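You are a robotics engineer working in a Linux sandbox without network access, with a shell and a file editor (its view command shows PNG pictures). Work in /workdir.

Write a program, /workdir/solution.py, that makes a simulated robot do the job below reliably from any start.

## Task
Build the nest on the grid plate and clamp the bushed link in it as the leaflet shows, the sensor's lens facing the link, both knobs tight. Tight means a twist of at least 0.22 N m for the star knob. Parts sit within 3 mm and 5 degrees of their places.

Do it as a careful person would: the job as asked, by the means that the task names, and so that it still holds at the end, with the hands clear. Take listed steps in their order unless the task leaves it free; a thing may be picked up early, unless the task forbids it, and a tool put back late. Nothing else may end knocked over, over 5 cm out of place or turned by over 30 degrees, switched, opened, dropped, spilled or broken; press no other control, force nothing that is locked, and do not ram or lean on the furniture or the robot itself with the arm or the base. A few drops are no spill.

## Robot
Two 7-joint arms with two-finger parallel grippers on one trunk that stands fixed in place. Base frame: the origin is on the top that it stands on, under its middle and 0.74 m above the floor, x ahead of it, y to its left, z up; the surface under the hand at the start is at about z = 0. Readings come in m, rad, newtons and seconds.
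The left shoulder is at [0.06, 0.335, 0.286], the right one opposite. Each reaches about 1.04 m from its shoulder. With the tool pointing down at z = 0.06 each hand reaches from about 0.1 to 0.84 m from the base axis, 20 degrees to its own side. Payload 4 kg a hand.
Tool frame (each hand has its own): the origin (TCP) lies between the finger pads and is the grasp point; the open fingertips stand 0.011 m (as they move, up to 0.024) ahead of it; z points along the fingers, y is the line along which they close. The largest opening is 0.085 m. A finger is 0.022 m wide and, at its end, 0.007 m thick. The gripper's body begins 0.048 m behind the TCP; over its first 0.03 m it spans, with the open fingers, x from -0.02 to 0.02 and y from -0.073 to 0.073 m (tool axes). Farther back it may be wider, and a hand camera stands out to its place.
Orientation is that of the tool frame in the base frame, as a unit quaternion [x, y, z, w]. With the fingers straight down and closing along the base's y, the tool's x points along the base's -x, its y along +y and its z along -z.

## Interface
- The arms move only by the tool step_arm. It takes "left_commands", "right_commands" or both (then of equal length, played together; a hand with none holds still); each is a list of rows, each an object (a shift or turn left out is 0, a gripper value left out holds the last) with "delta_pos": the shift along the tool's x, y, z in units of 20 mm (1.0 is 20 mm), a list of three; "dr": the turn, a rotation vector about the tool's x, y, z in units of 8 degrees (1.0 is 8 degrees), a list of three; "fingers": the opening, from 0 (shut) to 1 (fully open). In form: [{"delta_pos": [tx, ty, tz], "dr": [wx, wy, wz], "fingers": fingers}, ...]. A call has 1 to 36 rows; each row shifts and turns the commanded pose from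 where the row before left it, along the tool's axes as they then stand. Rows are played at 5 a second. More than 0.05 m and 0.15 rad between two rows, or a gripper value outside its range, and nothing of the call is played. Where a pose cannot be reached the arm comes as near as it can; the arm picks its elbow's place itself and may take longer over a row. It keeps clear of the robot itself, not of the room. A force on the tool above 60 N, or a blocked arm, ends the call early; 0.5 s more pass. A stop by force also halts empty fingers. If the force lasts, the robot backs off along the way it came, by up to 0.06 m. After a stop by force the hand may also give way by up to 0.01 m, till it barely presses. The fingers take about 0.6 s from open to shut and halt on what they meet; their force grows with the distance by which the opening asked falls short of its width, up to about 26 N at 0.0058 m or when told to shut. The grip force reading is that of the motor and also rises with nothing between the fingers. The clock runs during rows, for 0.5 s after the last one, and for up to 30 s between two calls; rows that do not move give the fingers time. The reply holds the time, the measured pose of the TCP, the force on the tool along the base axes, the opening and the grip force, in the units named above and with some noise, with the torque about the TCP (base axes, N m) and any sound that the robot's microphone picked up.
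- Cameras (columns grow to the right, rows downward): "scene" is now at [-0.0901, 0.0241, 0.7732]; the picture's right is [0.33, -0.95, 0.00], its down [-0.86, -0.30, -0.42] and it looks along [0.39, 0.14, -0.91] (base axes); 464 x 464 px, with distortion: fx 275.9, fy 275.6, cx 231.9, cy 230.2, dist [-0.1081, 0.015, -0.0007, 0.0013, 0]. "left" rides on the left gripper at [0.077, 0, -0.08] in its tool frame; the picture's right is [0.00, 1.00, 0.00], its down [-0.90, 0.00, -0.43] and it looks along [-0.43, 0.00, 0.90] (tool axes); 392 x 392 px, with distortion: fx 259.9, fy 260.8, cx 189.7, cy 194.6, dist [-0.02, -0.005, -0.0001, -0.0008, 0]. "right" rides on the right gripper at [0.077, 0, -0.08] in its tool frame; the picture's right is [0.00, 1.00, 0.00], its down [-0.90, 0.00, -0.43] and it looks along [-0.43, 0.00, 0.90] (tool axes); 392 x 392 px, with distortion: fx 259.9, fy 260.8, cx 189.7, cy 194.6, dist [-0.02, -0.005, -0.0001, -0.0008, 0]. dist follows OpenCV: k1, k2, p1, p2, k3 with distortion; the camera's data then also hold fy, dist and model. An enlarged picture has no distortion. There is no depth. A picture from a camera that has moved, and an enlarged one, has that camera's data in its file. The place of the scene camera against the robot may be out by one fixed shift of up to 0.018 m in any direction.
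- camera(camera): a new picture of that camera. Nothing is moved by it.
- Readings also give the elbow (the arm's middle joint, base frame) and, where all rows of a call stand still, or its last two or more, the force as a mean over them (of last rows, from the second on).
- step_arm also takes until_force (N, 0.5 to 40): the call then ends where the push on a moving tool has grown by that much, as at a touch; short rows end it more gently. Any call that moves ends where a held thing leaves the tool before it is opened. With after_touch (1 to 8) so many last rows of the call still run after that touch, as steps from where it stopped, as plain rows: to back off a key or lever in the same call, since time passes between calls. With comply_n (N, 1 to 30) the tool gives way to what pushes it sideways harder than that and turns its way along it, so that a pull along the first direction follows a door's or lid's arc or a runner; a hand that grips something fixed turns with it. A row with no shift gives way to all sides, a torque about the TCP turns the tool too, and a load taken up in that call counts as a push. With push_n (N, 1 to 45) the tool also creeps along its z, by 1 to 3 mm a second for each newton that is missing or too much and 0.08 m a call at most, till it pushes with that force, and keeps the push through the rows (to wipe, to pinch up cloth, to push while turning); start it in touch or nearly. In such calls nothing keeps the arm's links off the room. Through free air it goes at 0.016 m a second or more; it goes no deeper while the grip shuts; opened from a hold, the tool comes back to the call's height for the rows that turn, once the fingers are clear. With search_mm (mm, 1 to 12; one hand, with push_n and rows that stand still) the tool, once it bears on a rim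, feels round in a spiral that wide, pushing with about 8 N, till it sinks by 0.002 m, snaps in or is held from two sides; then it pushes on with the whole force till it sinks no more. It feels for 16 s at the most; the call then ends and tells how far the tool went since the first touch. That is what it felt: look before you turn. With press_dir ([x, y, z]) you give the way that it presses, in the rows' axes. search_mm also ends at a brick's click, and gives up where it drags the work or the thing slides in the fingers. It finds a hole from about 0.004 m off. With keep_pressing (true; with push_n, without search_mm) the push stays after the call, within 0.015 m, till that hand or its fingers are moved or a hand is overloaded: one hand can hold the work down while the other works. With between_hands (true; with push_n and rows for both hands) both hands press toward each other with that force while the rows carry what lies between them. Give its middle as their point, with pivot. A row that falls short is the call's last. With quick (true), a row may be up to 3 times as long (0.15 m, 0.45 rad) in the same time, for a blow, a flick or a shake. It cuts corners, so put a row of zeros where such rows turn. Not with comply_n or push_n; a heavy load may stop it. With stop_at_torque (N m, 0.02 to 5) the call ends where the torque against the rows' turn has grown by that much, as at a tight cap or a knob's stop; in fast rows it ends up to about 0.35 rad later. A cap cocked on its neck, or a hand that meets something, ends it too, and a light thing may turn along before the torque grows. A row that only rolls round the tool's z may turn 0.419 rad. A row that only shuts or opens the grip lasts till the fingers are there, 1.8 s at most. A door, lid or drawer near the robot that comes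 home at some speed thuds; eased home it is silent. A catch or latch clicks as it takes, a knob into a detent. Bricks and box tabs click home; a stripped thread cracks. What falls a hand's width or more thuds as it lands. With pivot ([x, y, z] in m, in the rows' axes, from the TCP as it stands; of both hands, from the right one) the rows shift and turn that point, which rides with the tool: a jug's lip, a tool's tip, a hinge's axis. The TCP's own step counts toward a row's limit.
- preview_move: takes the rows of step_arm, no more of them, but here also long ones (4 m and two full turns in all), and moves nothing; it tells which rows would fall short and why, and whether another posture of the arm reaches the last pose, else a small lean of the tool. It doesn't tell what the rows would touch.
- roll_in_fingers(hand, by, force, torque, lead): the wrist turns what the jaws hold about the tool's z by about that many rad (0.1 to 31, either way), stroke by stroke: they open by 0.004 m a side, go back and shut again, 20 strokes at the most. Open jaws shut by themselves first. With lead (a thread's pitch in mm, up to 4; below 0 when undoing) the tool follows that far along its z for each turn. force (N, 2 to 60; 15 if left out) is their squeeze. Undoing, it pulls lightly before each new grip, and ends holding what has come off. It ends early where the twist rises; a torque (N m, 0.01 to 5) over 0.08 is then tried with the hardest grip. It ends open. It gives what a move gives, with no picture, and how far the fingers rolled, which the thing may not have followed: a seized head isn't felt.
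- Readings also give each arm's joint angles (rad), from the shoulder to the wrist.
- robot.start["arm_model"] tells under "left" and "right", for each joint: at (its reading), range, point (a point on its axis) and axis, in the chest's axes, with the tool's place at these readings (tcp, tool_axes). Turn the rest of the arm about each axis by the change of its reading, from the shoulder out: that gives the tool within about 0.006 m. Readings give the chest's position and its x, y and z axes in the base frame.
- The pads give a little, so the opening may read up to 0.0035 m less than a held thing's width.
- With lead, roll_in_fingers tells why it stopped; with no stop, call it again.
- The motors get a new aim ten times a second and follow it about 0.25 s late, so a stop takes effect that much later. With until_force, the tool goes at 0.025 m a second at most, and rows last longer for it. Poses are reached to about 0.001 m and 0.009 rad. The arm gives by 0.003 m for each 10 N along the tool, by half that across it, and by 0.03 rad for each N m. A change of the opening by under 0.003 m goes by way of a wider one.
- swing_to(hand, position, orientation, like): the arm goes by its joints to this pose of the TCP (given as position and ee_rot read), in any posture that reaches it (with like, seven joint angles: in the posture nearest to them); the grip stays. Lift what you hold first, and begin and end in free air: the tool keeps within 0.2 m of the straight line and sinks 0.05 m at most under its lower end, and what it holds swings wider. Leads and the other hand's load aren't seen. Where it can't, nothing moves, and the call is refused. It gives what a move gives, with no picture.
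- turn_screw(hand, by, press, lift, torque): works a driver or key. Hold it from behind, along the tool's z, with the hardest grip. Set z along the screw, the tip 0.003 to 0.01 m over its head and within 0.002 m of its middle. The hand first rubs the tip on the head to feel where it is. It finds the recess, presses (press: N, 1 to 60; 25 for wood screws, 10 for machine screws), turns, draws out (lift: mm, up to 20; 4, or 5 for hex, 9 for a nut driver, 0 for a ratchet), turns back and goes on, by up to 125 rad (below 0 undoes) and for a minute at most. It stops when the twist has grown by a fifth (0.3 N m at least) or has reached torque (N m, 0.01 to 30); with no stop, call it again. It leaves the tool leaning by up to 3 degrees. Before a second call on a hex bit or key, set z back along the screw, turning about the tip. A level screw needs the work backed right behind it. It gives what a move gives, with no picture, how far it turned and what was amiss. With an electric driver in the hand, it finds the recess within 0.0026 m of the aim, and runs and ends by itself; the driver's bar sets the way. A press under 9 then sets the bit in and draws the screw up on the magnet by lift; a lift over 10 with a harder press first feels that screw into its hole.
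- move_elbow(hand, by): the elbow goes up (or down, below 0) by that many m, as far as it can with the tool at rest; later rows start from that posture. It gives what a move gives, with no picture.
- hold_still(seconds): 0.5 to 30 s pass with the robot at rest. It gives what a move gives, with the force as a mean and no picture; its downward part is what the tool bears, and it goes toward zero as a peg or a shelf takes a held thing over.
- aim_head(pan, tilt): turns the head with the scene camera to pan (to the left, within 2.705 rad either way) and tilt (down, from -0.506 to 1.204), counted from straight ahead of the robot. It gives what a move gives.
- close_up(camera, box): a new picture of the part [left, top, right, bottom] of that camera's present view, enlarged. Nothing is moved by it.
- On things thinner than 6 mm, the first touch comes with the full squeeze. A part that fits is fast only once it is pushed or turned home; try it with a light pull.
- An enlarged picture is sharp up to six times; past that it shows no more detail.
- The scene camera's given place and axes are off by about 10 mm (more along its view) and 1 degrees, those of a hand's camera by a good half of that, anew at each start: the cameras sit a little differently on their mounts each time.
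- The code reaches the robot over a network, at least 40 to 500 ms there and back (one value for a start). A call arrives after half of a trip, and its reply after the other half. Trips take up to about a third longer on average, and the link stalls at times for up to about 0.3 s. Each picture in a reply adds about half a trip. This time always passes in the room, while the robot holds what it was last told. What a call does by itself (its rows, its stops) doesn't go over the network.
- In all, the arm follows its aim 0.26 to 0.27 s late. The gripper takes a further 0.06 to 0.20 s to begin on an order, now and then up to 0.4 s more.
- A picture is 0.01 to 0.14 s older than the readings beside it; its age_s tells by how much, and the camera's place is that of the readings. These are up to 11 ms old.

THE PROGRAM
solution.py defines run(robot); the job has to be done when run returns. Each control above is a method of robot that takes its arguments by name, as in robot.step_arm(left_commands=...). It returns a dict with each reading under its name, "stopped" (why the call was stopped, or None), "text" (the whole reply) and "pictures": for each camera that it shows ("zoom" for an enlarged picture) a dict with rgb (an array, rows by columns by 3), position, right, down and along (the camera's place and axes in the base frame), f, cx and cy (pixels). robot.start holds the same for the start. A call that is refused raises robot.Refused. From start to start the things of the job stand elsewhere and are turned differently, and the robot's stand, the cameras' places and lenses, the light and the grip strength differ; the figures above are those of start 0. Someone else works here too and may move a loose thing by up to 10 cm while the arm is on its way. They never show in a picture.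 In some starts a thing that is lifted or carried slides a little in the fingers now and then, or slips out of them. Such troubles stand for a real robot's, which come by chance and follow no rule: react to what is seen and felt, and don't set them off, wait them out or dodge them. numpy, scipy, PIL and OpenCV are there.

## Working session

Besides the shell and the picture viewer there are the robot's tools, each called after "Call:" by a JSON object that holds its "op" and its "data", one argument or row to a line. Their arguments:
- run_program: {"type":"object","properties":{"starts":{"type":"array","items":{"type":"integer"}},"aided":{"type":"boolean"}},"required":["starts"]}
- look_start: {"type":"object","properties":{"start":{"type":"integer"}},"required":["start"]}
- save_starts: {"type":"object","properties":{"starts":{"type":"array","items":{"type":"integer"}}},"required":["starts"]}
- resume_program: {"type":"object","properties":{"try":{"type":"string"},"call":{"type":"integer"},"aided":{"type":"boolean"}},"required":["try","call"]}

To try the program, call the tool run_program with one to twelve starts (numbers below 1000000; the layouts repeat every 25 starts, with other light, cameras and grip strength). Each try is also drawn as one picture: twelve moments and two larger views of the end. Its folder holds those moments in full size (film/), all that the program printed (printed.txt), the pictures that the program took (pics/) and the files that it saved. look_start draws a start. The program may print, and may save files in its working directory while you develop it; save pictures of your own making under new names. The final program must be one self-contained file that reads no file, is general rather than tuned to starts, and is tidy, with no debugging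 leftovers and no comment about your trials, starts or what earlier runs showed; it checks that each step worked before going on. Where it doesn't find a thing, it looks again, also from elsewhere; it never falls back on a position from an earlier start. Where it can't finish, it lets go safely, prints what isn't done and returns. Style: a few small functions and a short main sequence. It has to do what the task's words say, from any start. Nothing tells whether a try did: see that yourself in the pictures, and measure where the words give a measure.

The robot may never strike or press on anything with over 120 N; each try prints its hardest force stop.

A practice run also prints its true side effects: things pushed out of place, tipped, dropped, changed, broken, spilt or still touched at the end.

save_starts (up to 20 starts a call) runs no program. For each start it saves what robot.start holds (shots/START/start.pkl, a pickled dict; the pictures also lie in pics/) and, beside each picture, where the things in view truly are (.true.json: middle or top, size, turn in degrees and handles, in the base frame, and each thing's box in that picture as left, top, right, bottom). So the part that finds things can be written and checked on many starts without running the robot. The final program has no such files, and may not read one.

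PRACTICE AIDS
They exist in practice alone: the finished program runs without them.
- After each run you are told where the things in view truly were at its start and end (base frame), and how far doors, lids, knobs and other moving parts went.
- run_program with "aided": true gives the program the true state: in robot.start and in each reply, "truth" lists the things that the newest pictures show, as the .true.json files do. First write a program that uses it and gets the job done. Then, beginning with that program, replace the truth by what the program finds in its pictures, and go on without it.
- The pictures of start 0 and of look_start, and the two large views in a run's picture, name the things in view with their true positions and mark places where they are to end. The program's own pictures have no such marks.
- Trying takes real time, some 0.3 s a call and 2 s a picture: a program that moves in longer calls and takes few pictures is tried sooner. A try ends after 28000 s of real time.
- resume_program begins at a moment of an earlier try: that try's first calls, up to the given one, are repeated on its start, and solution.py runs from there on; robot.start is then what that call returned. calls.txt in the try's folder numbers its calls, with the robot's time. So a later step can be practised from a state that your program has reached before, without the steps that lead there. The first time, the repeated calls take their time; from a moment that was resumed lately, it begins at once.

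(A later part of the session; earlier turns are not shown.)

Call:
{"op": "run_program", "data": {
  "starts": [4,5,6,9,10,11,12,13,14,15,16,17]
}}

```text
start 4: the simulator could not run this start; take another

start 5: the program ran to its end; ended at 1580 s after 437 calls; force stops 0; side effects: none; picture: runs/012_start5/film.png
truly, at the start (base frame, m): rest pad middle [0.419, 0.577, 0.019], turned -169.0 degrees; rest pad middle [0.504, 0.447, 0.019], turned -82.0 degrees; part sensor middle [0.19, 0.347, 0.03], turned -79.0 degrees; locating pin middle [0.297, 0.58, 0.03], turned -172.0 degrees; heel post middle [0.37, 0.613, 0.027], turned 103.0 degrees; heel post middle [0.436, 0.414, 0.027], turned -100.0 degrees; alloy link middle [0.233, -0.262, 0.017], turned 89.0 degrees; orange bush middle [0.111, 0.199, 0.018], turned -84.0 degrees; clamp strap middle [0.311, -0.138, 0.006], turned 2.0 degrees; thick washer middle [0.372, 0.424, 0.011], turned -81.0 degrees; clamp strap middle [0.417, 0.257, 0.006], turned -1.0 degrees; thick washer middle [0.381, 0.365, 0.011], turned -81.0 degrees; star knob middle [0.484, -0.162, 0.011], turned 123.0 degrees; star knob middle [0.358, -0.296, 0.011], turned 172.0 degrees; leaflet middle [0.564, 0.15, 0.133], turned -90.0 degrees; washer stand middle [0.376, 0.395, 0.006], turned -81.0 degrees
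truly, at the end (base frame, m): rest pad middle [0.255, 0.1, 0.037], turned 161.0 degrees; rest pad middle [0.205, 0.15, 0.037], turned 148.0 degrees; part sensor middle [0.305, 0.25, 0.048], turned -90.0 degrees; locating pin middle [0.255, 0.25, 0.048], turned 21.0 degrees; heel post middle [0.355, 0.1, 0.045], turned 88.0 degrees; heel post middle [0.355, 0.2, 0.045], turned -115.0 degrees; alloy link middle [0.275, 0.15, 0.073], turned 90.0 degrees; orange bush middle [0.254, 0.15, 0.081], turned -99.0 degrees; clamp strap middle [0.305, 0.199, 0.078], turned 89.0 degrees; thick washer middle [0.304, 0.1, 0.087], turned -80.0 degrees; clamp strap middle [0.304, 0.099, 0.078], turned -90.0 degrees; star knob middle [0.305, 0.2, 0.101], turned 73.0 degrees; star knob middle [0.305, 0.1, 0.101], turned 10.0 degrees; blue parts board middle [0.275, 0.445, 0.011], turned -90.0 degrees; washer stand middle [0.376, 0.395, 0.006], turned -81.0 degrees
828 Another go at the strap: the strap slipped out of the fingers
1537 The nest is built and both knobs are tight.
RECHECK t: 1564.0
left_position: [0.3052, 0.2003, 0.1219]
left_ee_rot: [-0.054, 0.999, -0.003, -0.003]
left_force: [-0.6, -0.3, 0.0]
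left_mean force: [0.03, 0.17, -0.21]
left_torque: [0.0, 0.0, 0.0]
left_opening: 0.0507
left_finger_force: 0.1
left_joint angles: [0.442
t 1580.0 real 4088 calls 437

start 6: the simulator could not run this start; take another

start 9: the simulator could not run this start; take another

start 10: the program ran to its end; ended at 3541 s after 1130 calls; force stops 1, the hardest at 60 N; side effects: none; picture: runs/012_start10/film.png
truly, at the start (base frame, m): rest pad middle [0.456, 0.354, 0.019], turned 21.0 degrees; rest pad middle [0.474, 0.41, 0.019], turned 131.0 degrees; part sensor middle [0.447, 0.293, 0.03], turned 95.0 degrees; locating pin middle [0.216, 0.434, 0.012], turned -86.0 degrees; locating pin middle [0.347, 0.356, 0.03], turned -10.0 degrees; heel post middle [0.414, 0.417, 0.027], turned 112.0 degrees; alloy link middle [0.248, -0.144, 0.017], turned -89.0 degrees; orange bush middle [0.271, 0.685, 0.018], turned -132.0 degrees; clamp strap middle [0.129, 0.166, 0.006], turned 21.0 degrees; thick washer middle [0.491, 0.595, 0.011], turned -99.0 degrees; clamp strap middle [0.46, -0.019, 0.006], turned 174.0 degrees; thick washer middle [0.482, 0.536, 0.011], turned -99.0 degrees; star knob middle [0.522, -0.142, 0.011], turned -49.0 degrees; star knob middle [0.353, -0.304, 0.011], turned -53.0 degrees; washer stand middle [0.486, 0.566, 0.006], turned -99.0 degrees; blue parts board middle [0.325, 0.495, 0.011], turned -90.0 degrees
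truly, at the end (base frame, m): rest pad middle [0.255, 0.2, 0.037], turned -30.0 degrees; rest pad middle [0.305, 0.25, 0.037], turned -23.0 degrees; rest pad middle [0.305, 0.15, 0.037], turned 56.0 degrees; part sensor middle [0.447, 0.293, 0.03], turned 95.0 degrees; locating pin middle [0.043, -0.45, 0.006], turned -87.0 degrees; locating pin middle [0.305, 0.1, 0.048], turned -159.0 degrees; heel post middle [0.414, 0.417, 0.027], turned 112.0 degrees; alloy link middle [0.248, -0.144, 0.017], turned -89.0 degrees; orange bush middle [0.271, 0.685, 0.018], turned -132.0 degrees; clamp strap middle [0.129, 0.166, 0.006], turned 21.0 degrees; thick washer middle [0.491, 0.595, 0.011], turned -99.0 degrees; clamp strap middle [0.46, -0.019, 0.006], turned 174.0 degrees; thick washer middle [0.482, 0.536, 0.011], turned -99.0 degrees; star knob middle [0.522, -0.142, 0.011], turned -49.0 degrees; star knob middle [0.353, -0.304, 0.011], turned -53.0 degrees; blue parts board middle [0.325, 0.495, 0.011], turned -90.0 degrees
523 Another go at the pin: swing_to was refused: it found no way there; nothing moved
538 Setting the part down where the hand is: swing_to was refused: it found no way there; nothing moved
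772 Another go at the pin: the fingers did not close on the pin
845 Another go at the pin: the fingers did not close on the pin
918 Another go at the pin: the fingers did not close on the pin
957 The pin is no longer where it was.
957 Another go at the pin: the pin is not where it was
1337 Another go at the pin: no way to take a pin was found
1716 Another go at the pin: no way to take a pin was found
2062 Another go at the pin: no way to take a pin was found
2136 Trying another viewpoint: swing_to was refused: it found no way there; nothing moved
2460 Another go at the pin: no way to take a pin was found
2790 Another go at the pin: no way to take a pin was found
2964 Trying another viewpoint: swing_to was refused: it found no way there; nothing moved
2988 Trying another viewpoint: swing_to was refused: it found no way there; nothing moved
3122 Another go at the pin: no way to take a pin was found
3192 Trying another viewpoint: swing_to was refused: it found no way there; nothing moved
3520 Another go at the pin: no way to take a pin was found
t 3540.5 real 6610 calls 1130

start 11: the program ran to its end; ended at 1444 s after 431 calls; force stops 0; side effects: none; picture: runs/012_start11/film.png
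truly, at the start (base frame, m): rest pad middle [0.156, 0.322, 0.019], turned 68.0 degrees; rest pad middle [0.252, 0.643, 0.019], turned -70.0 degrees; rest pad middle [0.158, 0.194, 0.019], turned 46.0 degrees; locating pin middle [0.435, 0.625, 0.03], turned 141.0 degrees; locating pin middle [0.52, 0.543, 0.03], turned -136.0 degrees; heel post middle [0.207, 0.365, 0.027], turned 35.0 degrees; heel post middle [0.187, 0.241, 0.027], turned -84.0 degrees; alloy link middle [0.184, -0.113, 0.017], turned -75.0 degrees; orange bush middle [0.501, 0.642, 0.018], turned 161.0 degrees; clamp strap middle [0.368, -0.309, 0.006], turned 49.0 degrees; thick washer middle [0.446, 0.532, 0.011], turned -78.0 degrees; clamp strap middle [0.305, -0.049, 0.006], turned -173.0 degrees; thick washer middle [0.459, 0.473, 0.011], turned -78.0 degrees; star knob middle [0.475, 0.046, 0.011], turned -63.0 degrees; star knob middle [0.353, -0.171, 0.011], turned 52.0 degrees; washer stand middle [0.452, 0.502, 0.006], turned -78.0 degrees
truly, at the end (base frame, m): rest pad middle [0.305, 0.15, 0.037], turned -55.0 degrees; part sensor middle [0.355, 0.3, 0.048], turned -90.0 degrees; locating pin middle [0.305, 0.3, 0.048], turned -60.0 degrees; heel post middle [0.405, 0.25, 0.045], turned 35.0 degrees; heel post middle [0.405, 0.15, 0.045], turned -114.0 degrees; alloy link middle [0.285, 0.2, 0.073], turned -90.0 degrees; orange bush middle [0.305, 0.199, 0.081], turned 146.0 degrees; clamp strap middle [0.355, 0.151, 0.078], turned 90.0 degrees; thick washer middle [0.354, 0.15, 0.087], turned -95.0 degrees; clamp strap middle [0.355, 0.25, 0.078], turned -90.0 degrees; star knob middle [0.355, 0.15, 0.101], turned -117.0 degrees; star knob middle [0.355, 0.25, 0.101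], turned 68.0 degrees; blue parts board middle [0.325, 0.495, 0.011], turned -90.0 degrees; type block middle [0.335, -0.85, 0.01], turned -90.0 degrees; washer stand middle [0.452, 0.502, 0.006], turned -78.0 degrees
1402 The nest is built and both knobs are tight.
RECHECK t: 1428.6
left_position: [0.3543, 0.2497, 0.1258]
left_ee_rot: [-0.009, 1.0, 0.009, 0.0]
left_force: [-0.2, 0.0, -0.5]
left_mean force: [0.09, 0.02, 0.02]
left_torque: [0.01, -0.03, -0.02]
left_opening: 0.0508
left_finger_force: 0.2
left_joint angles: [0.206, 
t 1444.4 real 4001 calls 431

start 12: the program ran to its end; ended at 1810 s after 451 calls; force stops 0; side effects: none; picture: runs/012_start12/film.png
truly, at the start (base frame, m): rest pad middle [0.509, 0.537, 0.019], turned 93.0 degrees; rest pad middle [0.405, 0.352, 0.019], turned 120.0 degrees; rest pad middle [0.603, 0.533, 0.019], turned 167.0 degrees; part sensor middle [0.422, 0.299, 0.03], turned 111.0 degrees; locating pin middle [0.426, 0.431, 0.03], turned -121.0 degrees; locating pin middle [0.433, 0.521, 0.03], turned -162.0 degrees; heel post middle [0.289, 0.689, 0.027], turned 2.0 degrees; heel post middle [0.236, 0.752, 0.027], turned 169.0 degrees; alloy link middle [0.18, -0.076, 0.017], turned -71.0 degrees; orange bush middle [0.367, 0.723, 0.018], turned 80.0 degrees; clamp strap middle [0.311, -0.021, 0.006], turned 3.0 degrees; thick washer middle [0.431, 0.638, 0.011], turned -73.0 degrees; clamp strap middle [0.304, -0.209, 0.006], turned -169.0 degrees; thick washer middle [0.448, 0.581, 0.011], turned -73.0 degrees; star knob middle [0.403, 0.029, 0.011], turned -64.0 degrees; star knob middle [0.447, -0.127, 0.011], turned 49.0 degrees
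truly, at the end (base frame, m): part sensor middle [0.305, 0.35, 0.048], turned -90.0 degrees; locating pin middle [0.254, 0.35, 0.048], turned -122.0 degrees; locating pin middle [0.255, 0.15, 0.048], turned 49.0 degrees; alloy link middle [0.235, 0.25, 0.073], turned -90.0 degrees; orange bush middle [0.255, 0.25, 0.081], turned 65.0 degrees; clamp strap middle [0.305, 0.301, 0.078], turned 90.0 degrees; thick washer middle [0.305, 0.2, 0.087], turned -88.0 degrees; clamp strap middle [0.304, 0.2, 0.078], turned -90.0 degrees; star knob middle [0.305, 0.3, 0.101], turned -72.0 degrees; star knob middle [0.305, 0.2, 0.101], turned 18.0 degrees; figure seven punch middle [0.259, -0.72, 0.03], turned -90.0 degrees; figure eight punch middle [0.259, -0.76, 0.03], turned -90.0 degrees; blue parts board middle [0.275, 0.545, 0.011], turned -90.0 degrees; figure one punch middle [0.311, -0.72, 0.03], turned -90.0 degrees; type block middle [0.285, -0.8, 0.01], turned -90.0 degrees; washer stand middle [0.439, 0.61, 0.006], turned -73.0 degrees
1757 The nest is built and both knobs are tight.
RECHECK t: 1791.0
left_position: [0.3043, 0.3001, 0.124]
left_ee_rot: [0.023, 1.0, 0.003, -0.002]
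left_force: [0.5, -0.2, 0.5]
left_mean force: [-0.04, -0.03, -0.01]
left_torque: [-0.01, 0.01, -0.01]
left_opening: 0.0525
left_finger_force: 0.0
left_joint angles: [0.06
t 1809.5 real 4309 calls 451

start 13: the program ran to its end; ended at 1738 s after 542 calls; force stops 0; side effects: none; picture: runs/012_start13/film.png
truly, at the start (base frame, m): rest pad middle [0.588, 0.527, 0.019], turned -39.0 degrees; rest pad middle [0.617, 0.463, 0.019], turned -131.0 degrees; rest pad middle [0.443, 0.213, 0.019], turned 101.0 degrees; part sensor middle [0.423, 0.154, 0.03], turned 177.0 degrees; locating pin middle [0.481, 0.258, 0.03], turned -143.0 degrees; locating pin middle [0.423, 0.282, 0.03], turned -8.0 degrees; heel post middle [0.303, 0.48, 0.027], turned 149.0 degrees; heel post middle [0.348, 0.532, 0.027], turned -52.0 degrees; alloy link middle [-0.116, 0.105, 0.017], turned 37.0 degrees; orange bush middle [0.271, 0.41, 0.018], turned 40.0 degrees; clamp strap middle [0.097, -0.037, 0.006], turned -34.0 degrees; thick washer middle [0.641, 0.325, 0.011], turned -163.0 degrees; clamp strap middle [0.171, -0.134, 0.006], turned 31.0 degrees; thick washer middle [0.584, 0.308, 0.011], turned -163.0 degrees; star knob middle [-0.021, -0.108, 0.011], turned -48.0 degrees; star knob middle [0.251, -0.197, 0.011], turned -35.0 degrees
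truly, at the end (base frame, m): part sensor middle [0.322, 0.244, 0.048], turned -135.0 degrees; heel post middle [0.322, 0.174, 0.045], turned 119.0 degrees; alloy link middle [0.202, 0.223, 0.073], turned -135.0 degrees; orange bush middle [0.217, 0.209, 0.081], turned -5.0 degrees; clamp strap middle [0.216, 0.138, 0.078], turned 45.0 degrees; clamp strap middle [0.287, 0.208, 0.078], turned -135.0 degrees; thick washer middle [0.216, 0.138, 0.087], turned 137.0 degrees; star knob middle [0.286, 0.209, 0.101], turned -94.0 degrees; star knob middle [0.148, -0.099, 0.011], turned -44.0 degrees; leaflet middle [0.464, 0.013, 0.133], turned -136.0 degrees; blue parts board middle [0.438, 0.403, 0.011], turned -135.0 degrees
t 1737.9 real 4447 calls 542

start 14: the simulator could not run this start; take another

start 15: the simulator could not run this start; take another

start 16: the simulator could not run this start; take another

start 17: the simulator could not run this start; take another
```

```bash
cd /workdir; ls runs | grep 012; grep -n "link" runs/012_start5/debug.txt | cut -c1-220 | head -30; awk '/> take.*link/{p=1} /> take.*bush/{p=0} p' runs/012_start5/debug.txt | cut -c1-200 | grep -v "study\|travel\|step_arm"; echo; grep "next_plan plan knob\|< bring\|NOTE" runs/012_start13/debug.txt | tail -32 | cut -c1-200
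```

```text
012_start10
012_start11
012_start12
012_start13
012_start14
012_start15
012_start16
012_start17
012_start4
012_start5
012_start6
012_start9
17:  216   108  31 study scene [board[274.7 444.9  11. ] l0 h90, stand[375.4 393.8   5.2] l0 h98, washer[371.4 424.3  11. ] l0 h0, washer[380.5 365.   11. ] l0 h0, pin[296.8 579.3  30. ] l0 h0, pad[504.1 446.4  19. ] l0 
18:  226   108  32 study scene [sensor[190.5 347.   29.8] l0 h-80] ['link', 'strap', 'bush', 'knob', 'pin', 'pad']
19:  244   108  33 study scene [strap[416.3 257.    6. ] l0 h179] ['link', 'strap', 'bush', 'knob', 'pin', 'pad']
20:  280   108  34 study scene [bush[111.2 199.2  17.2] l0 h0] ['link', 'strap', 'knob', 'pin', 'pad']
21:  293   108  36 study scene [strap[ 310.6 -137.9    6. ] l0 h-178, knob[ 483.3 -161.4   11. ] l0 h33] ['link', 'knob', 'pin', 'pad']
22:  327   108  36 study scene [] ['link', 'knob', 'pin', 'pad']
23:  358   108  37 study scene [link[ 193.3 -261.    17. ] l0 h-91, knob[ 358.2 -295.4   11. ] l0 h22] ['pin', 'pad']
293: 2753   602  81 > next_plan  link  0
294: 2754   602  81 < next_plan plan link[ 193.3 -261.    17. ] l0 h-91 left cost 0.7 hold 0.0 slant 0 w48 open 58
295: 2754   602  81 > take  plan link[ 193.3 -261.    17. ] l0 h-91 left cost 0.7 hold 0.0 slant 0 w48 open 58
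302: 2769   617  81 > sight  left link[ 193.3 -261.    17. ] l0 h-91
323: 2838   658  86 > misfit  link[235.8 149.8  73.2] l0 h-90  []
324: 2839   658  86 NOTE A link is in its place.
 2754   602  81 > take  plan link[ 193.3 -261.    17. ] l0 h-91 left cost 0.7 hold 0.0 slant 0 w48 open 58
 2760   608  81       #230 swing_to {'position': [0.3105077716277429, 0.24960677446010882, 0.1476746318835785], 'like': [0.17982715345813227, 0.5107135008092173, -0.021083640008118, 1.9136228060980223
 2764   612  81       #231 swing_to {'position': [0.372987696320594, 0.013482374952051734, 0.1354563376798008], 'like': [0.7488174983812081, 0.6798280509226682, -0.008700246273987262, 1.49618803179116
 2767   615  81       #232 swing_to {'position': [0.21283577470737064, -0.261418309450726, 0.14470020031946695], 'like': [1.3176349967624164, 0.8496561018453365, 0.003599507452025477, 1.07737606358232
 2769   617  81       #233 swing_to {'position': [0.21283629753581904, -0.2614205680529607, 0.09064263035526479], 'like': [1.317606431515383, 0.9078285821067136, 0.0034279572482055517, 1.1418294493463
 2769   617  81 > sight  left link[ 193.3 -261.    17. ] l0 h-91
 2791   631  83 > see_grip left
 2794   631  84     inhand 0.72 [ 0.2 -0.  -0.1] [ 0.1 -0.3  0.4]
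 2794   631  84     inhand 0.72 [ 0.2 -0.  -0.2] [ 0.1 -0.3  0.4]
 2794   631  84 < see_grip False
 2794   631  84 > bring left 
 2813   644  84 > see_grip left
 2816   644  85     inhand 0.70 [ 0.2 -0.  -0.1] [ 0.1 -0.3  0.5]
 2816   644  85     inhand 0.69 [ 0.3 -0.  -0.2] [ 0.1 -0.3  0.4]
 2816   644  85 < see_grip False
 2816   644  85 < bring [, True]
 2816   644  85 > seat_part  left 
 2816   644  85 > press_home left 
 2838   658  86 > misfit  link[235.8 149.8  73.2] l0 h-90  []
 2839   658  86 NOTE A link is in its place.
 2839   658  86 > next_plan  bush  0
 2842   658  86 < next_plan plan bush[111.2 199.2  17.2] l0 h0 right cost 3.5 hold 1.2 slant 0 w36 open 46

 3239   931 108 < bring [, True]
 3271   950 109 NOTE A washer is in its place.
 3321   991 113 < bring [, True]
 3341  1003 114 NOTE A washer is in its place.
 3352  1003 114 < next_plan plan knob[ -20.5 -107.9   11. ] l0 h42 left cost 2.2 hold 0.0 slant 0 w35 open 45
 3437  1065 118 < bring [, True]
 3688  1260 119 NOTE A knob is in its place.
 3698  1260 119 < next_plan plan knob[ 251.5 -196.9   11. ] l0 h-5 right cost 14.6 hold 0.2 slant 20 w35 open 45
 3756  1309 122 < bring [, False]
 3778  1317 122 < next_plan plan knob[148.7 -99.1  11. ] l0 h-15 right cost 17.1 hold 0.1 slant 10 w35 open 45
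 3813  1346 125 < bring [, False]
 3837  1354 125 < next_plan plan knob[149.8 -98.8  11. ] l0 h-15 right cost 21.1 hold 0.1 slant 10 w35 open 45
 3873  1384 128 < bring [, False]
 3897  1392 128 < next_plan plan knob[147.2 -99.3  11. ] l0 h-15 right cost 25.1 hold 0.1 slant 10 w35 open 45
 3935  1422 131 < bring [, False]
 3956  1429 131 < next_plan plan knob[147.5 -98.8  11. ] l0 h-15 right cost 29.1 hold 0.1 slant 10 w35 open 45
 3997  1458 134 < bring [, False]
 4019  1466 134 < next_plan plan knob[148.7 -99.   11. ] l0 h-15 right cost 33.1 hold 0.1 slant 10 w35 open 45
 4057  1494 137 < bring [, False]
 4084  1502 137 < next_plan plan knob[147.7 -98.3  11. ] l0 h-15 right cost 37.1 hold 0.1 slant 10 w35 open 45
 4126  1535 140 < bring [, False]
 4152  1543 140 < next_plan plan knob[148.4 -99.1  11. ] l0 h-15 right cost 41.1 hold 0.1 slant 10 w35 open 45
 4192  1576 143 < bring [, False]
 4215  1584 143 < next_plan plan knob[149. -99.  11.] l0 h-15 right cost 45.1 hold 0.1 slant 10 w35 open 45
 4253  1615 146 < bring [, False]
 4275  1623 146 < next_plan plan knob[148.3 -99.3  11. ] l0 h-15 right cost 49.1 hold 0.1 slant 10 w35 open 45
 4313  1653 149 < bring [, False]
 4335  1661 149 < next_plan plan knob[148.8 -99.2  11. ] l0 h-15 right cost 53.1 hold 0.1 slant 10 w35 open 45
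 4372  1690 152 < bring [, False]
 4394  1698 152 < next_plan plan knob[149.  -98.5  11. ] l0 h-15 right cost 57.1 hold 0.1 slant 10 w35 open 45
 4431  1727 155 < bring [, False]
 4443  1735 155 NOTE Stopping, as the knob could not be put in its place. Not in place: knob.
```

```bash
cd /workdir && awk '/next_plan  pin/{p=1} p' runs/012_start10/debug.txt | cut -c1-210 | grep -v "study.*\[\] \[\]" | head -150
```

```text
 2508   415  73 > next_plan  pin  0
 2509   415  73 < next_plan plan pin[346.9 356.1  30. ] l0 h0 left cost 2.5 hold 1.3 slant 10 w24 open 34
 2509   415  73 > take  plan pin[346.9 356.1  30. ] l0 h0 left cost 2.5 hold 1.3 slant 10 w24 open 34
 2513   420  73       #147 swing_to {'position': [0.256233068741779, 0.19662324293452635, 0.1500827953643739], 'like': [0.6508124861192585, 0.20810190159691908, -0.026530123245761084, 2.2446141421920762, 0.0910
 2517   425  73       #148 swing_to {'position': [0.3477386556919848, 0.3591689475554395, 0.15008041851672613], 'like': [-0.30446324912004596, 0.25908695802683984, -0.045397797504506676, 2.1704670556160357, -0.
 2520   427  73       #149 swing_to {'position': [0.3477383427775519, 0.35916988824380425, 0.095064048998273], 'like': [-0.3182236385436132, 0.39367235362692904, -0.06546507435195287, 2.2432178183760785, -0.223
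 2520   427  73   travel left [0.348 0.359 0.095] off 0.6 dt 11.9 
 2520   427  73 > sight  left pin[346.9 356.1  30. ] l0 h0
 2526   427  75     refit 0.76 pin[347.  355.9  30. ] l0 h0 d [ 0.1 -0.2  0. ] dh 0.0
 2529   432  75       #152 step_arm {} [347.6 359.8  74.8] F [-0.4, 0.1, -0.5] open 34.1 None
 2532   435  75       #153 step_arm {'until_force': 5} [347.8 359.1  45.2] F [0.4, 0.4, 0.1] open 34.1 None
 2534   436  75       #154 step_arm {} [347.8 359.1  45.2] F [0.5, -0.9, -0.3] open 23.6 None
 2538   439  75       #155 step_arm {} [347.8 359.   93.8] F [0.0, -0.3, -0.3] open 23.6 None
 2538   439  75 > see_grip left
 2541   439  76     inhand 0.78 [0.2 0.1 0.1] [ 0.  -0.1 -0. ]
 2541   439  76     inhand 0.79 [ 0.4  0.1 -0.1] [ 0.  -0.3 -0. ]
 2541   439  76 < see_grip False
 2541   439  76 > bring left 
 2562   453  76   travel left [0.306 0.097 0.102] off 0.4 dt 14.0 
 2562   453  76 > see_grip left
 2564   453  77     inhand 0.79 [ 0.4  0.1 -0.1] [ 0.1 -0.3 -0.1]
 2564   453  77     inhand 0.81 [ 0.9  0.  -0.8] [ 0.1 -0.7 -0. ]
 2564   453  77 < see_grip False
 2564   453  77 < bring [, True]
 2564   453  77 > seat_part  left 
 2564   453  77 > press_home left 
 2568   457  77       #162 step_arm {} [305.9  97.4  81.3] F [0.7, -0.4, -0.8] open 23.6 None
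 2574   460  77       #163 step_arm {'until_force': 6} [305.6  96.8  63.2] F [0.1, 3.1, 1.8] open 23.6 None
 2581   465  78 > misfit  pin[304.7 100.1  48. ] l0 h-150  []
 2582   465  78     refit 0.82 pin[305.   99.5  48.2] l0 h-150 d [ 0.1 -0.5 -0.1] dh 0.0
 2582   465  78 NOTE A pin is in its place.
 2582   465  78 > next_plan  pin  0
 2591   465  78 < next_plan plan pin[216.3 433.7  11.8] l91 h-176 right cost 33.1 hold 3.3 slant 15 w24 open 34
 2591   465  78 > take  plan pin[216.3 433.7  11.8] l91 h-176 right cost 33.1 hold 3.3 slant 15 w24 open 34
 2600   478  78       #167 swing_to {'position': [0.3053513664908294, 0.0961784477172131, 0.1502034944967704], 'like': [0.8173487819172468, 0.39555975151605116, -0.01988447526181201, 1.9480154310096802, 0.10962
 2604   481  78       #168 swing_to {'position': [0.38797648738553914, 0.3168251808737348, 0.17695693540899252], 'like': [0.07791219946864425, 0.296, -0.015333333333333334, 1.982, 0.07466666666666666, 0.9733333
 2608   485  78       #169 swing_to {'position': [0.30602087204006767, 0.5280856582263478, 0.20104254139156297], 'like': [-0.6591756010627114, 0.19799999999999998, -0.007666666666666667, 2.016, 0.03733333333333
 2611   488  78       #170 swing_to {'position': [0.11357669866122161, 0.6275174541515502, 0.22295998310387977], 'like': [-1.3962634015940671, 0.1, 0.0, 2.05, 0.0, 1.0, 0.0], 'orientation': [0.7659501243730579,
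 2614   490  78       #171 step_arm {} [ 113.9 -627.9  222.7] F [0.4, 0.5, -0.1] open 34.2 None
 2619   495  78       #172 swing_to {'position': [0.3312745798390282, -0.5282936894516834, 0.27937718415190227], 'like': [-0.4988703396017198, -0.20583872141247392, 0.18648879663841839, 2.2458650000000002, -0.0
 2623   499  78       #173 swing_to {'position': [0.40262328385952384, -0.3021178082095536, 0.3542922800553366], 'like': [0.38325932079656044, -0.5106774428249479, 0.35597759327683676, 2.4407300000000003, -0.16
 2628   503  78       #174 swing_to {'position': [0.5162757898361947, 0.08448230608552626, 0.3418021294746636], 'like': [0.8626645050359243, 0.33526113454582307, 0.16629336256775837, 1.515377418762528, -0.07520
 2631   506  78       #175 swing_to {'position': [0.2194923326974346, 0.428389755150537, 0.08242231191970976], 'like': [1.3293290100718484, 1.1835222690916463, -0.018413274864483246, 0.5907548375250561, -0.0574
 2631   506  78   travel right [0.219 0.428 0.082] off 0.6 dt 16.3 
 2631   506  78 > sight  right pin[216.3 433.7  11.8] l91 h-176
 2636   506  80     refit 0.72 pin[215.9 434.1  12. ] l90 h4 d [-0.4  0.4  0.2] dh 180.1
 2639   511  80       #178 step_arm {} [219.6 428.2  62.2] F [-0.2, 0.4, 0.2] open 34.2 None
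 2643   514  80       #179 step_arm {'until_force': 5} [220.2 427.5  32.6] F [-0.3, 0.1, 0.8] open 34.2 None
 2645   516  80       #180 step_arm {} [220.2 427.5  32.9] F [0.4, -0.8, 0.3] open 23.6 None
 2649   519  80       #181 step_arm {} [218.9 429.2  82.4] F [0.8, -0.1, -1.9] open 23.6 None
 2649   519  80 > see_grip right
 2652   519  81     inhand 0.81 [-0.   0.1 -0.2] [0.  0.4 0.2]
 2652   519  81     inhand 0.79 [ 0.7 -0.  -1.2] [0.  1.7 0.2]
 2652   519  81 < see_grip False
 2652   519  81 > bring right 
 2660   523  81 NOTE Another go at the pin: swing_to was refused: it found no way there; nothing moved
 2660   523  81 > unload  right
 2660   523  81 > bring right 
 2684   538  81 NOTE Setting the part down where the hand is: swing_to was refused: it found no way there; nothing moved
 2684   538  81 > set_down  right 
 2696   547  81       #189 step_arm {'until_force': 3} [ 263.7 -232.    45.7] F [0.9, -0.5, -1.2] open 23.6 stopped in row 34 (right hand): the force on the tool changed by as much as was asked; the commanded p
 2701   549  81       #190 step_arm {} [ 263.7 -232.3   46.1] F [0.3, -1.2, 2.0] open 33.7 None
 2706   552  81       #191 step_arm {} [ 264.  -231.8   96.1] F [-0.1, -0.2, -0.5] open 33.4 None
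 2706   552  81 > inspect  pin[ 255.  -245.4   30.1] l96 h68
 2711   557  81   travel right [ 0.259 -0.212  0.151] off 0.7 dt 5.3 dq 0.02
 2722   564  82   travel right [ 0.288 -0.255  0.151] off 0.4 dt 5.6 dq 0.01
 2734   564  83   inspected []
 2734   564  83 > search 
 2743   577  83   travel right [ 0.285 -0.244  0.221] off 0.6 dt 12.7 dq 0.10
 2745   577  84 study right [] ['pin']
 2745   577  84 > suspects  right []
 2745   577  84 < suspects []
 2777   588  92 study scene [] ['pin']
 2777   588  92 study scene [] ['pin']
 2778   588  92 study scene [] ['pin']
 2779   588  92 study scene [] ['pin']
 2779   588  92 study scene [] ['pin']
 2779   588  92 study scene [] ['pin']
 2780   588  92 study scene [] ['pin']
 2780   588  92 study scene [] ['pin']
 2780   588  92 > suspects   [, , , , , , , ]
 2780   588  92 < suspects []
 2788   604  92   travel left [0.21  0.619 0.254] off 0.2 dt 16.0 dq 0.00
 2792   606  93 study left [] ['pin']
 2792   606  93 > suspects  left []
 2792   606  93 < suspects []
 2802   616  93   travel left [0.579 0.158 0.254] off 0.7 dt 10.4 dq 0.02
 2804   616  94 study left [] ['pin']
 2804   616  94 > suspects  left []
 2804   616  94 < suspects []
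 2819   632  94   travel left [0.59  0.443 0.234] off 0.5 dt 16.1 dq 0.02
 2822   632  95 study left [] ['pin']
 2822   632  95 > suspects  left []
 2822   632  95 < suspects []
 2836   646  95   travel left [ 0.578 -0.06   0.234] off 0.6 dt 14.1 dq 0.02
 2838   646  96 study left [] ['pin']
 2838   646  96 > suspects  left []
 2839   646  96 < suspects []
 2863   672  96   travel left [0.372 0.73  0.254] off 0.5 dt 25.5 dq 0.00
 2866   672  97 study left [] ['pin']
 2866   672  97 > suspects  left []
 2866   672  97 < suspects []
 2873   679  97   travel left [0.333 0.302 0.268] off 0.8 dt 7.3 dq 0.14
 2883   679 100 study left [] ['pin']
 2883   679 100 > suspects  left []
 2883   679 100 < suspects []
 2894   696 100   travel left [ 0.188 -0.353  0.234] off 0.5 dt 16.6 dq 0.02
 2897   696 101 study left [] ['pin']
 2897   696 101 > suspects  left []
 2903   696 102 < suspects [0.77 pin[  66.7 -444.4   10.7] l80 h-52]
 2903   696 102 > inspect  pin[  66.7 -444.4   10.7] l80 h-52
 2918   717 102   travel right [ 0.071 -0.514  0.18 ] off 0.4 dt 2.0 dq 0.12
 2924   722 103   travel right [-0.001 -0.46   0.18 ] off 0.2 dt 4.9 dq 0.11
 2934   722 104   inspected [pin[  66.6 -443.6   11.1] l81 h-51]
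 2934   722 104 > next_plan  pin  1
 2984   722 104 < next_plan plan pin[  66.6 -443.6   11.1] l81 h-51 right cost 43.9 hold 6.9 slant 39 w46 open 54
 2984   722 104 > take  plan pin[  66.6 -443.6   11.1] l81 h-51 right cost 43.9 hold 6.9 slant 39 w46 open 54
 3005   754 104       #247 step_arm {} [  -0.7 -460.4  180.1] F [-0.4, 0.0, 0.4] open 54.0 None
 3009   757 104       #248 swing_to {'position': [0.0514908661188992, -0.4474389720561719, 0.08423681281946516], 'like': [-2.2724422469553387, 0.5930443148337895, -0.06139831490499744, 2.3955802251188527, -0.24
 3009   757 104   travel right [ 0.051 -0.447  0.084] off 0.5 dt 3.2 
 3009   757 104 > sight  right pin[  66.6 -443.6   11.1] l81 h-51
 3014   757 106     refit 0.82 pin[  67.1 -443.4   11.2] l81 h-51 d [0.5 0.2 0.1] dh 0.3
 3017   762 106       #251 step_arm {} [  51.7 -447.1   64.8] F [-0.1, 0.1, -0.3] open 54.0 None
 3020   765 106       #252 step_arm {'until_force': 5} [  51.4 -448.2   33.7] F [0.7, 0.2, 0.6] open 54.0 None
 3022   767 106       #253 step_arm {} [  51.3 -448.2   33.5] F [-0.3, 0.6, 0.7] open 22.1 None
 3025   769 106       #254 step_arm {} [  51.3 -448.2   33.5] F [0.1, -0.2, -0.5] open 53.9 None
 3027   772 106       #255 step_arm {} [  51.5 -447.8   84.4] F [-0.6, -1.1, -0.2] open 53.9 None
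 3027   772 106 NOTE Another go at the pin: the fingers did not close on the pin
 3027   772 106 > search 
 3030   775 106   travel right [ 0.044 -0.521  0.206] off 0.4 dt 3.0 dq 0.02
 3035   777 107 study right [] ['pin']
 3035   777 107 > suspects  right []
 3042   777 108 < suspects [0.82 pin[  69.2 -431.6   11.2] l91 h114]
 3042   777 108 > inspect  pin[  69.2 -431.6   11.2] l91 h114
 3045   785 108   travel right [ 0.052 -0.499  0.181] off 0.3 dt 7.9 dq 0.01
 3053   792 109   travel right [ 0.138 -0.437  0.181] off 0.9 dt 7.6 dq 0.14
 3063   792 110   inspected [pin[  69.2 -431.1   11.3] l91 h114]
 3063   792 110 > next_plan  pin  2
 3110   792 110 < next_plan plan pin[  69.2 -431.1   11.3] l91 h114 right cost 53.5 hold 5.6 slant 32 w30 open 38
 3110   792 110 > take  plan pin[  69.2 -431.1   11.3] l91 h114 right cost 53.5 hold 5.6 slant 32 w30 open 38
 3126   825 110       #265 step_arm {} [ 138.4 -437.3  181.4] F [0.1, 0.3, -0.9] open 38.7 None
 3129   828 110       #266 swing_to {'position': [0.10380796590382882, -0.4450868035559426, 0.13314624429642546], 'like': [-1.29555754751478, 0.22458360040208758, -0.08324013985465721, 2.425374195835854, 0.0144
 3133   830 110       #267 swing_to {'position': [0.06737521495355125, -0.4426359552613203, 0.08531632759918095], 'like': [-1.82711509502956, 0.5031672008041751, -0.030480279709314415, 2.424748391671708, -0.132
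 3133   830 110   travel right [ 0.067 -0.443  0.085] off 0.4 dt 5.8 
 3133   830 110 > sight  right pin[  69.2 -431.1   11.3] l91 h114
 3137   830 112     refit 0.82 pin[  69.2 -431.5   11.8] l91 h114 d [ 0.1 -0.3  0.6] dh -0.4
 3140   835 112       #270 step_arm {} [  66.9 -443.2   66.1] F [-0.4, 0.8, -0.1] open 38.7 None
 3143   838 112       #271 step_arm {'until_force': 5} [  67.5 -443.3   36. ] F [-0.2, -0.3, -0.7] open 38.7 None
 3145   840 112       #272 step_arm {} [  66.9 -444.6   40.6] F [0.6, 0.2, -0.1] open 0.0 stopped in row 1 (right hand): the force on the tool passed its limit at 60 N (the readings are from after the stop); th
 3148   842 112       #273 step_arm {} [  66.9 -444.7   40.8] F [0.2, -0.1, 0.5] open 38.2 None
```

```bash
cd /workdir && for s in 4 6 9 14 15 16 17; do echo $s $(ls runs/012_start$s | tr '\n' ' '); tail -2 runs/012_start$s/debug.txt 2>/dev/null | cut -c1-200; done; grep -n "refused\|swing_to" runs/012_start10/calls.txt | sed -n 60,75p | cut -c1-200; sed -n 178,192p runs/012_start10/calls.txt | cut -c1-400; grep -h "roll_in" runs/012_start{5,11,12}/calls.txt | tail -9 | cut -c1-300
```

```text
4 debug.txt pics printed.txt solution.py
  347   105  36 study scene [] ['bush', 'pin', 'pad', 'post']
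  347   105  36 > suspects   [, , , , , , , ]
6 debug.txt pics printed.txt solution.py
  309   105  34 study scene [sensor[114.1 268.7  29.8] l0 h10] ['link', 'strap', 'knob', 'pin', 'post']
 2039   105  35 study scene [strap[ 489.  -121.7    6. ] l0 h20] ['link', 'strap', 'knob', 'pin', 'post']
9 debug.txt pics printed.txt solution.py
  357   115  38 < suspects []
  367   168  38   travel left [0.178 0.59  0.254] off 0.9 dt 53.0 dq 0.05
14 debug.txt pics printed.txt solution.py
  280    95  37 study scene [] ['pin', 'pad', 'post']
  280    95  37 > suspects   [, , , , , , , ]
15 debug.txt pics printed.txt solution.py
  399   120  38 study scene [] ['bush', 'pad']
  399   120  38 > suspects   [, , , , , , , ]
16 debug.txt pics printed.txt solution.py
  303   118  32 study scene [pad[151.7 289.2  19. ] l0 h0, sensor[ 84.6 226.7  29.8] l0 h146] ['link', 'strap', 'knob', 'pin', 'pad', 'post']
  367   118  34 study scene [strap[310.9 -39.8   6. ] l0 h155, strap[499.6 -22.8   6. ] l0 h68] ['link', 'knob', 'pin', 'pad', 'post']
17 debug.txt pics printed.txt solution.py
  279   100  37 study scene [stand[451.9 562.3   5.2] l0 h93, washer[453.6 533.6  11. ] l0 h0, post[477.2 328.1  27. ] l0 h0, post[485.7 377.9  27. ] l0 h0] ['link', 'strap', 'knob', 'pin', 'pad', 'wa
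  332   100  38 study scene [pad[149.3 222.9  19. ] l0 h0] ['link', 'strap', 'knob', 'pin', 'pad', 'washer']
172:172 494.9 s swing_to
173:173 498.7 s swing_to
174:174 502.6 s swing_to
175:175 506.5 s swing_to
183:183 523.4 s swing_to
184:184 528.8 s swing_to
185:185 531.9 s swing_to
186:186 537.6 s swing_to
190:190 556.8 s swing_to
193:193 564.5 s swing_to
195:195 577.2 s swing_to
197:197 583.0 s swing_to
198:198 587.6 s swing_to
207:207 603.6 s swing_to
210:210 611.8 s swing_to
211:211 616.2 s swing_to
178 511.3 s step_arm
179 514.3 s step_arm
180 516.2 s step_arm
181 518.9 s step_arm
182 519.7 s close_up
183 523.4 s swing_to
184 528.8 s swing_to
185 531.9 s swing_to
186 537.6 s swing_to
187 546.6 s step_arm
188 548.6 s step_arm
189 551.5 s step_arm
190 556.8 s swing_to
191 558.9 s step_arm
192 559.7 s close_up
420 1397.6 s roll_in_fingers
427 1428.6 s roll_in_fingers
407 1369.1 s roll_in_fingers
408 1430.3 s roll_in_fingers
409 1486.7 s roll_in_fingers
436 1633.7 s roll_in_fingers
437 1695.2 s roll_in_fingers
438 1751.9 s roll_in_fingers
447 1791.0 s roll_in_fingers
```

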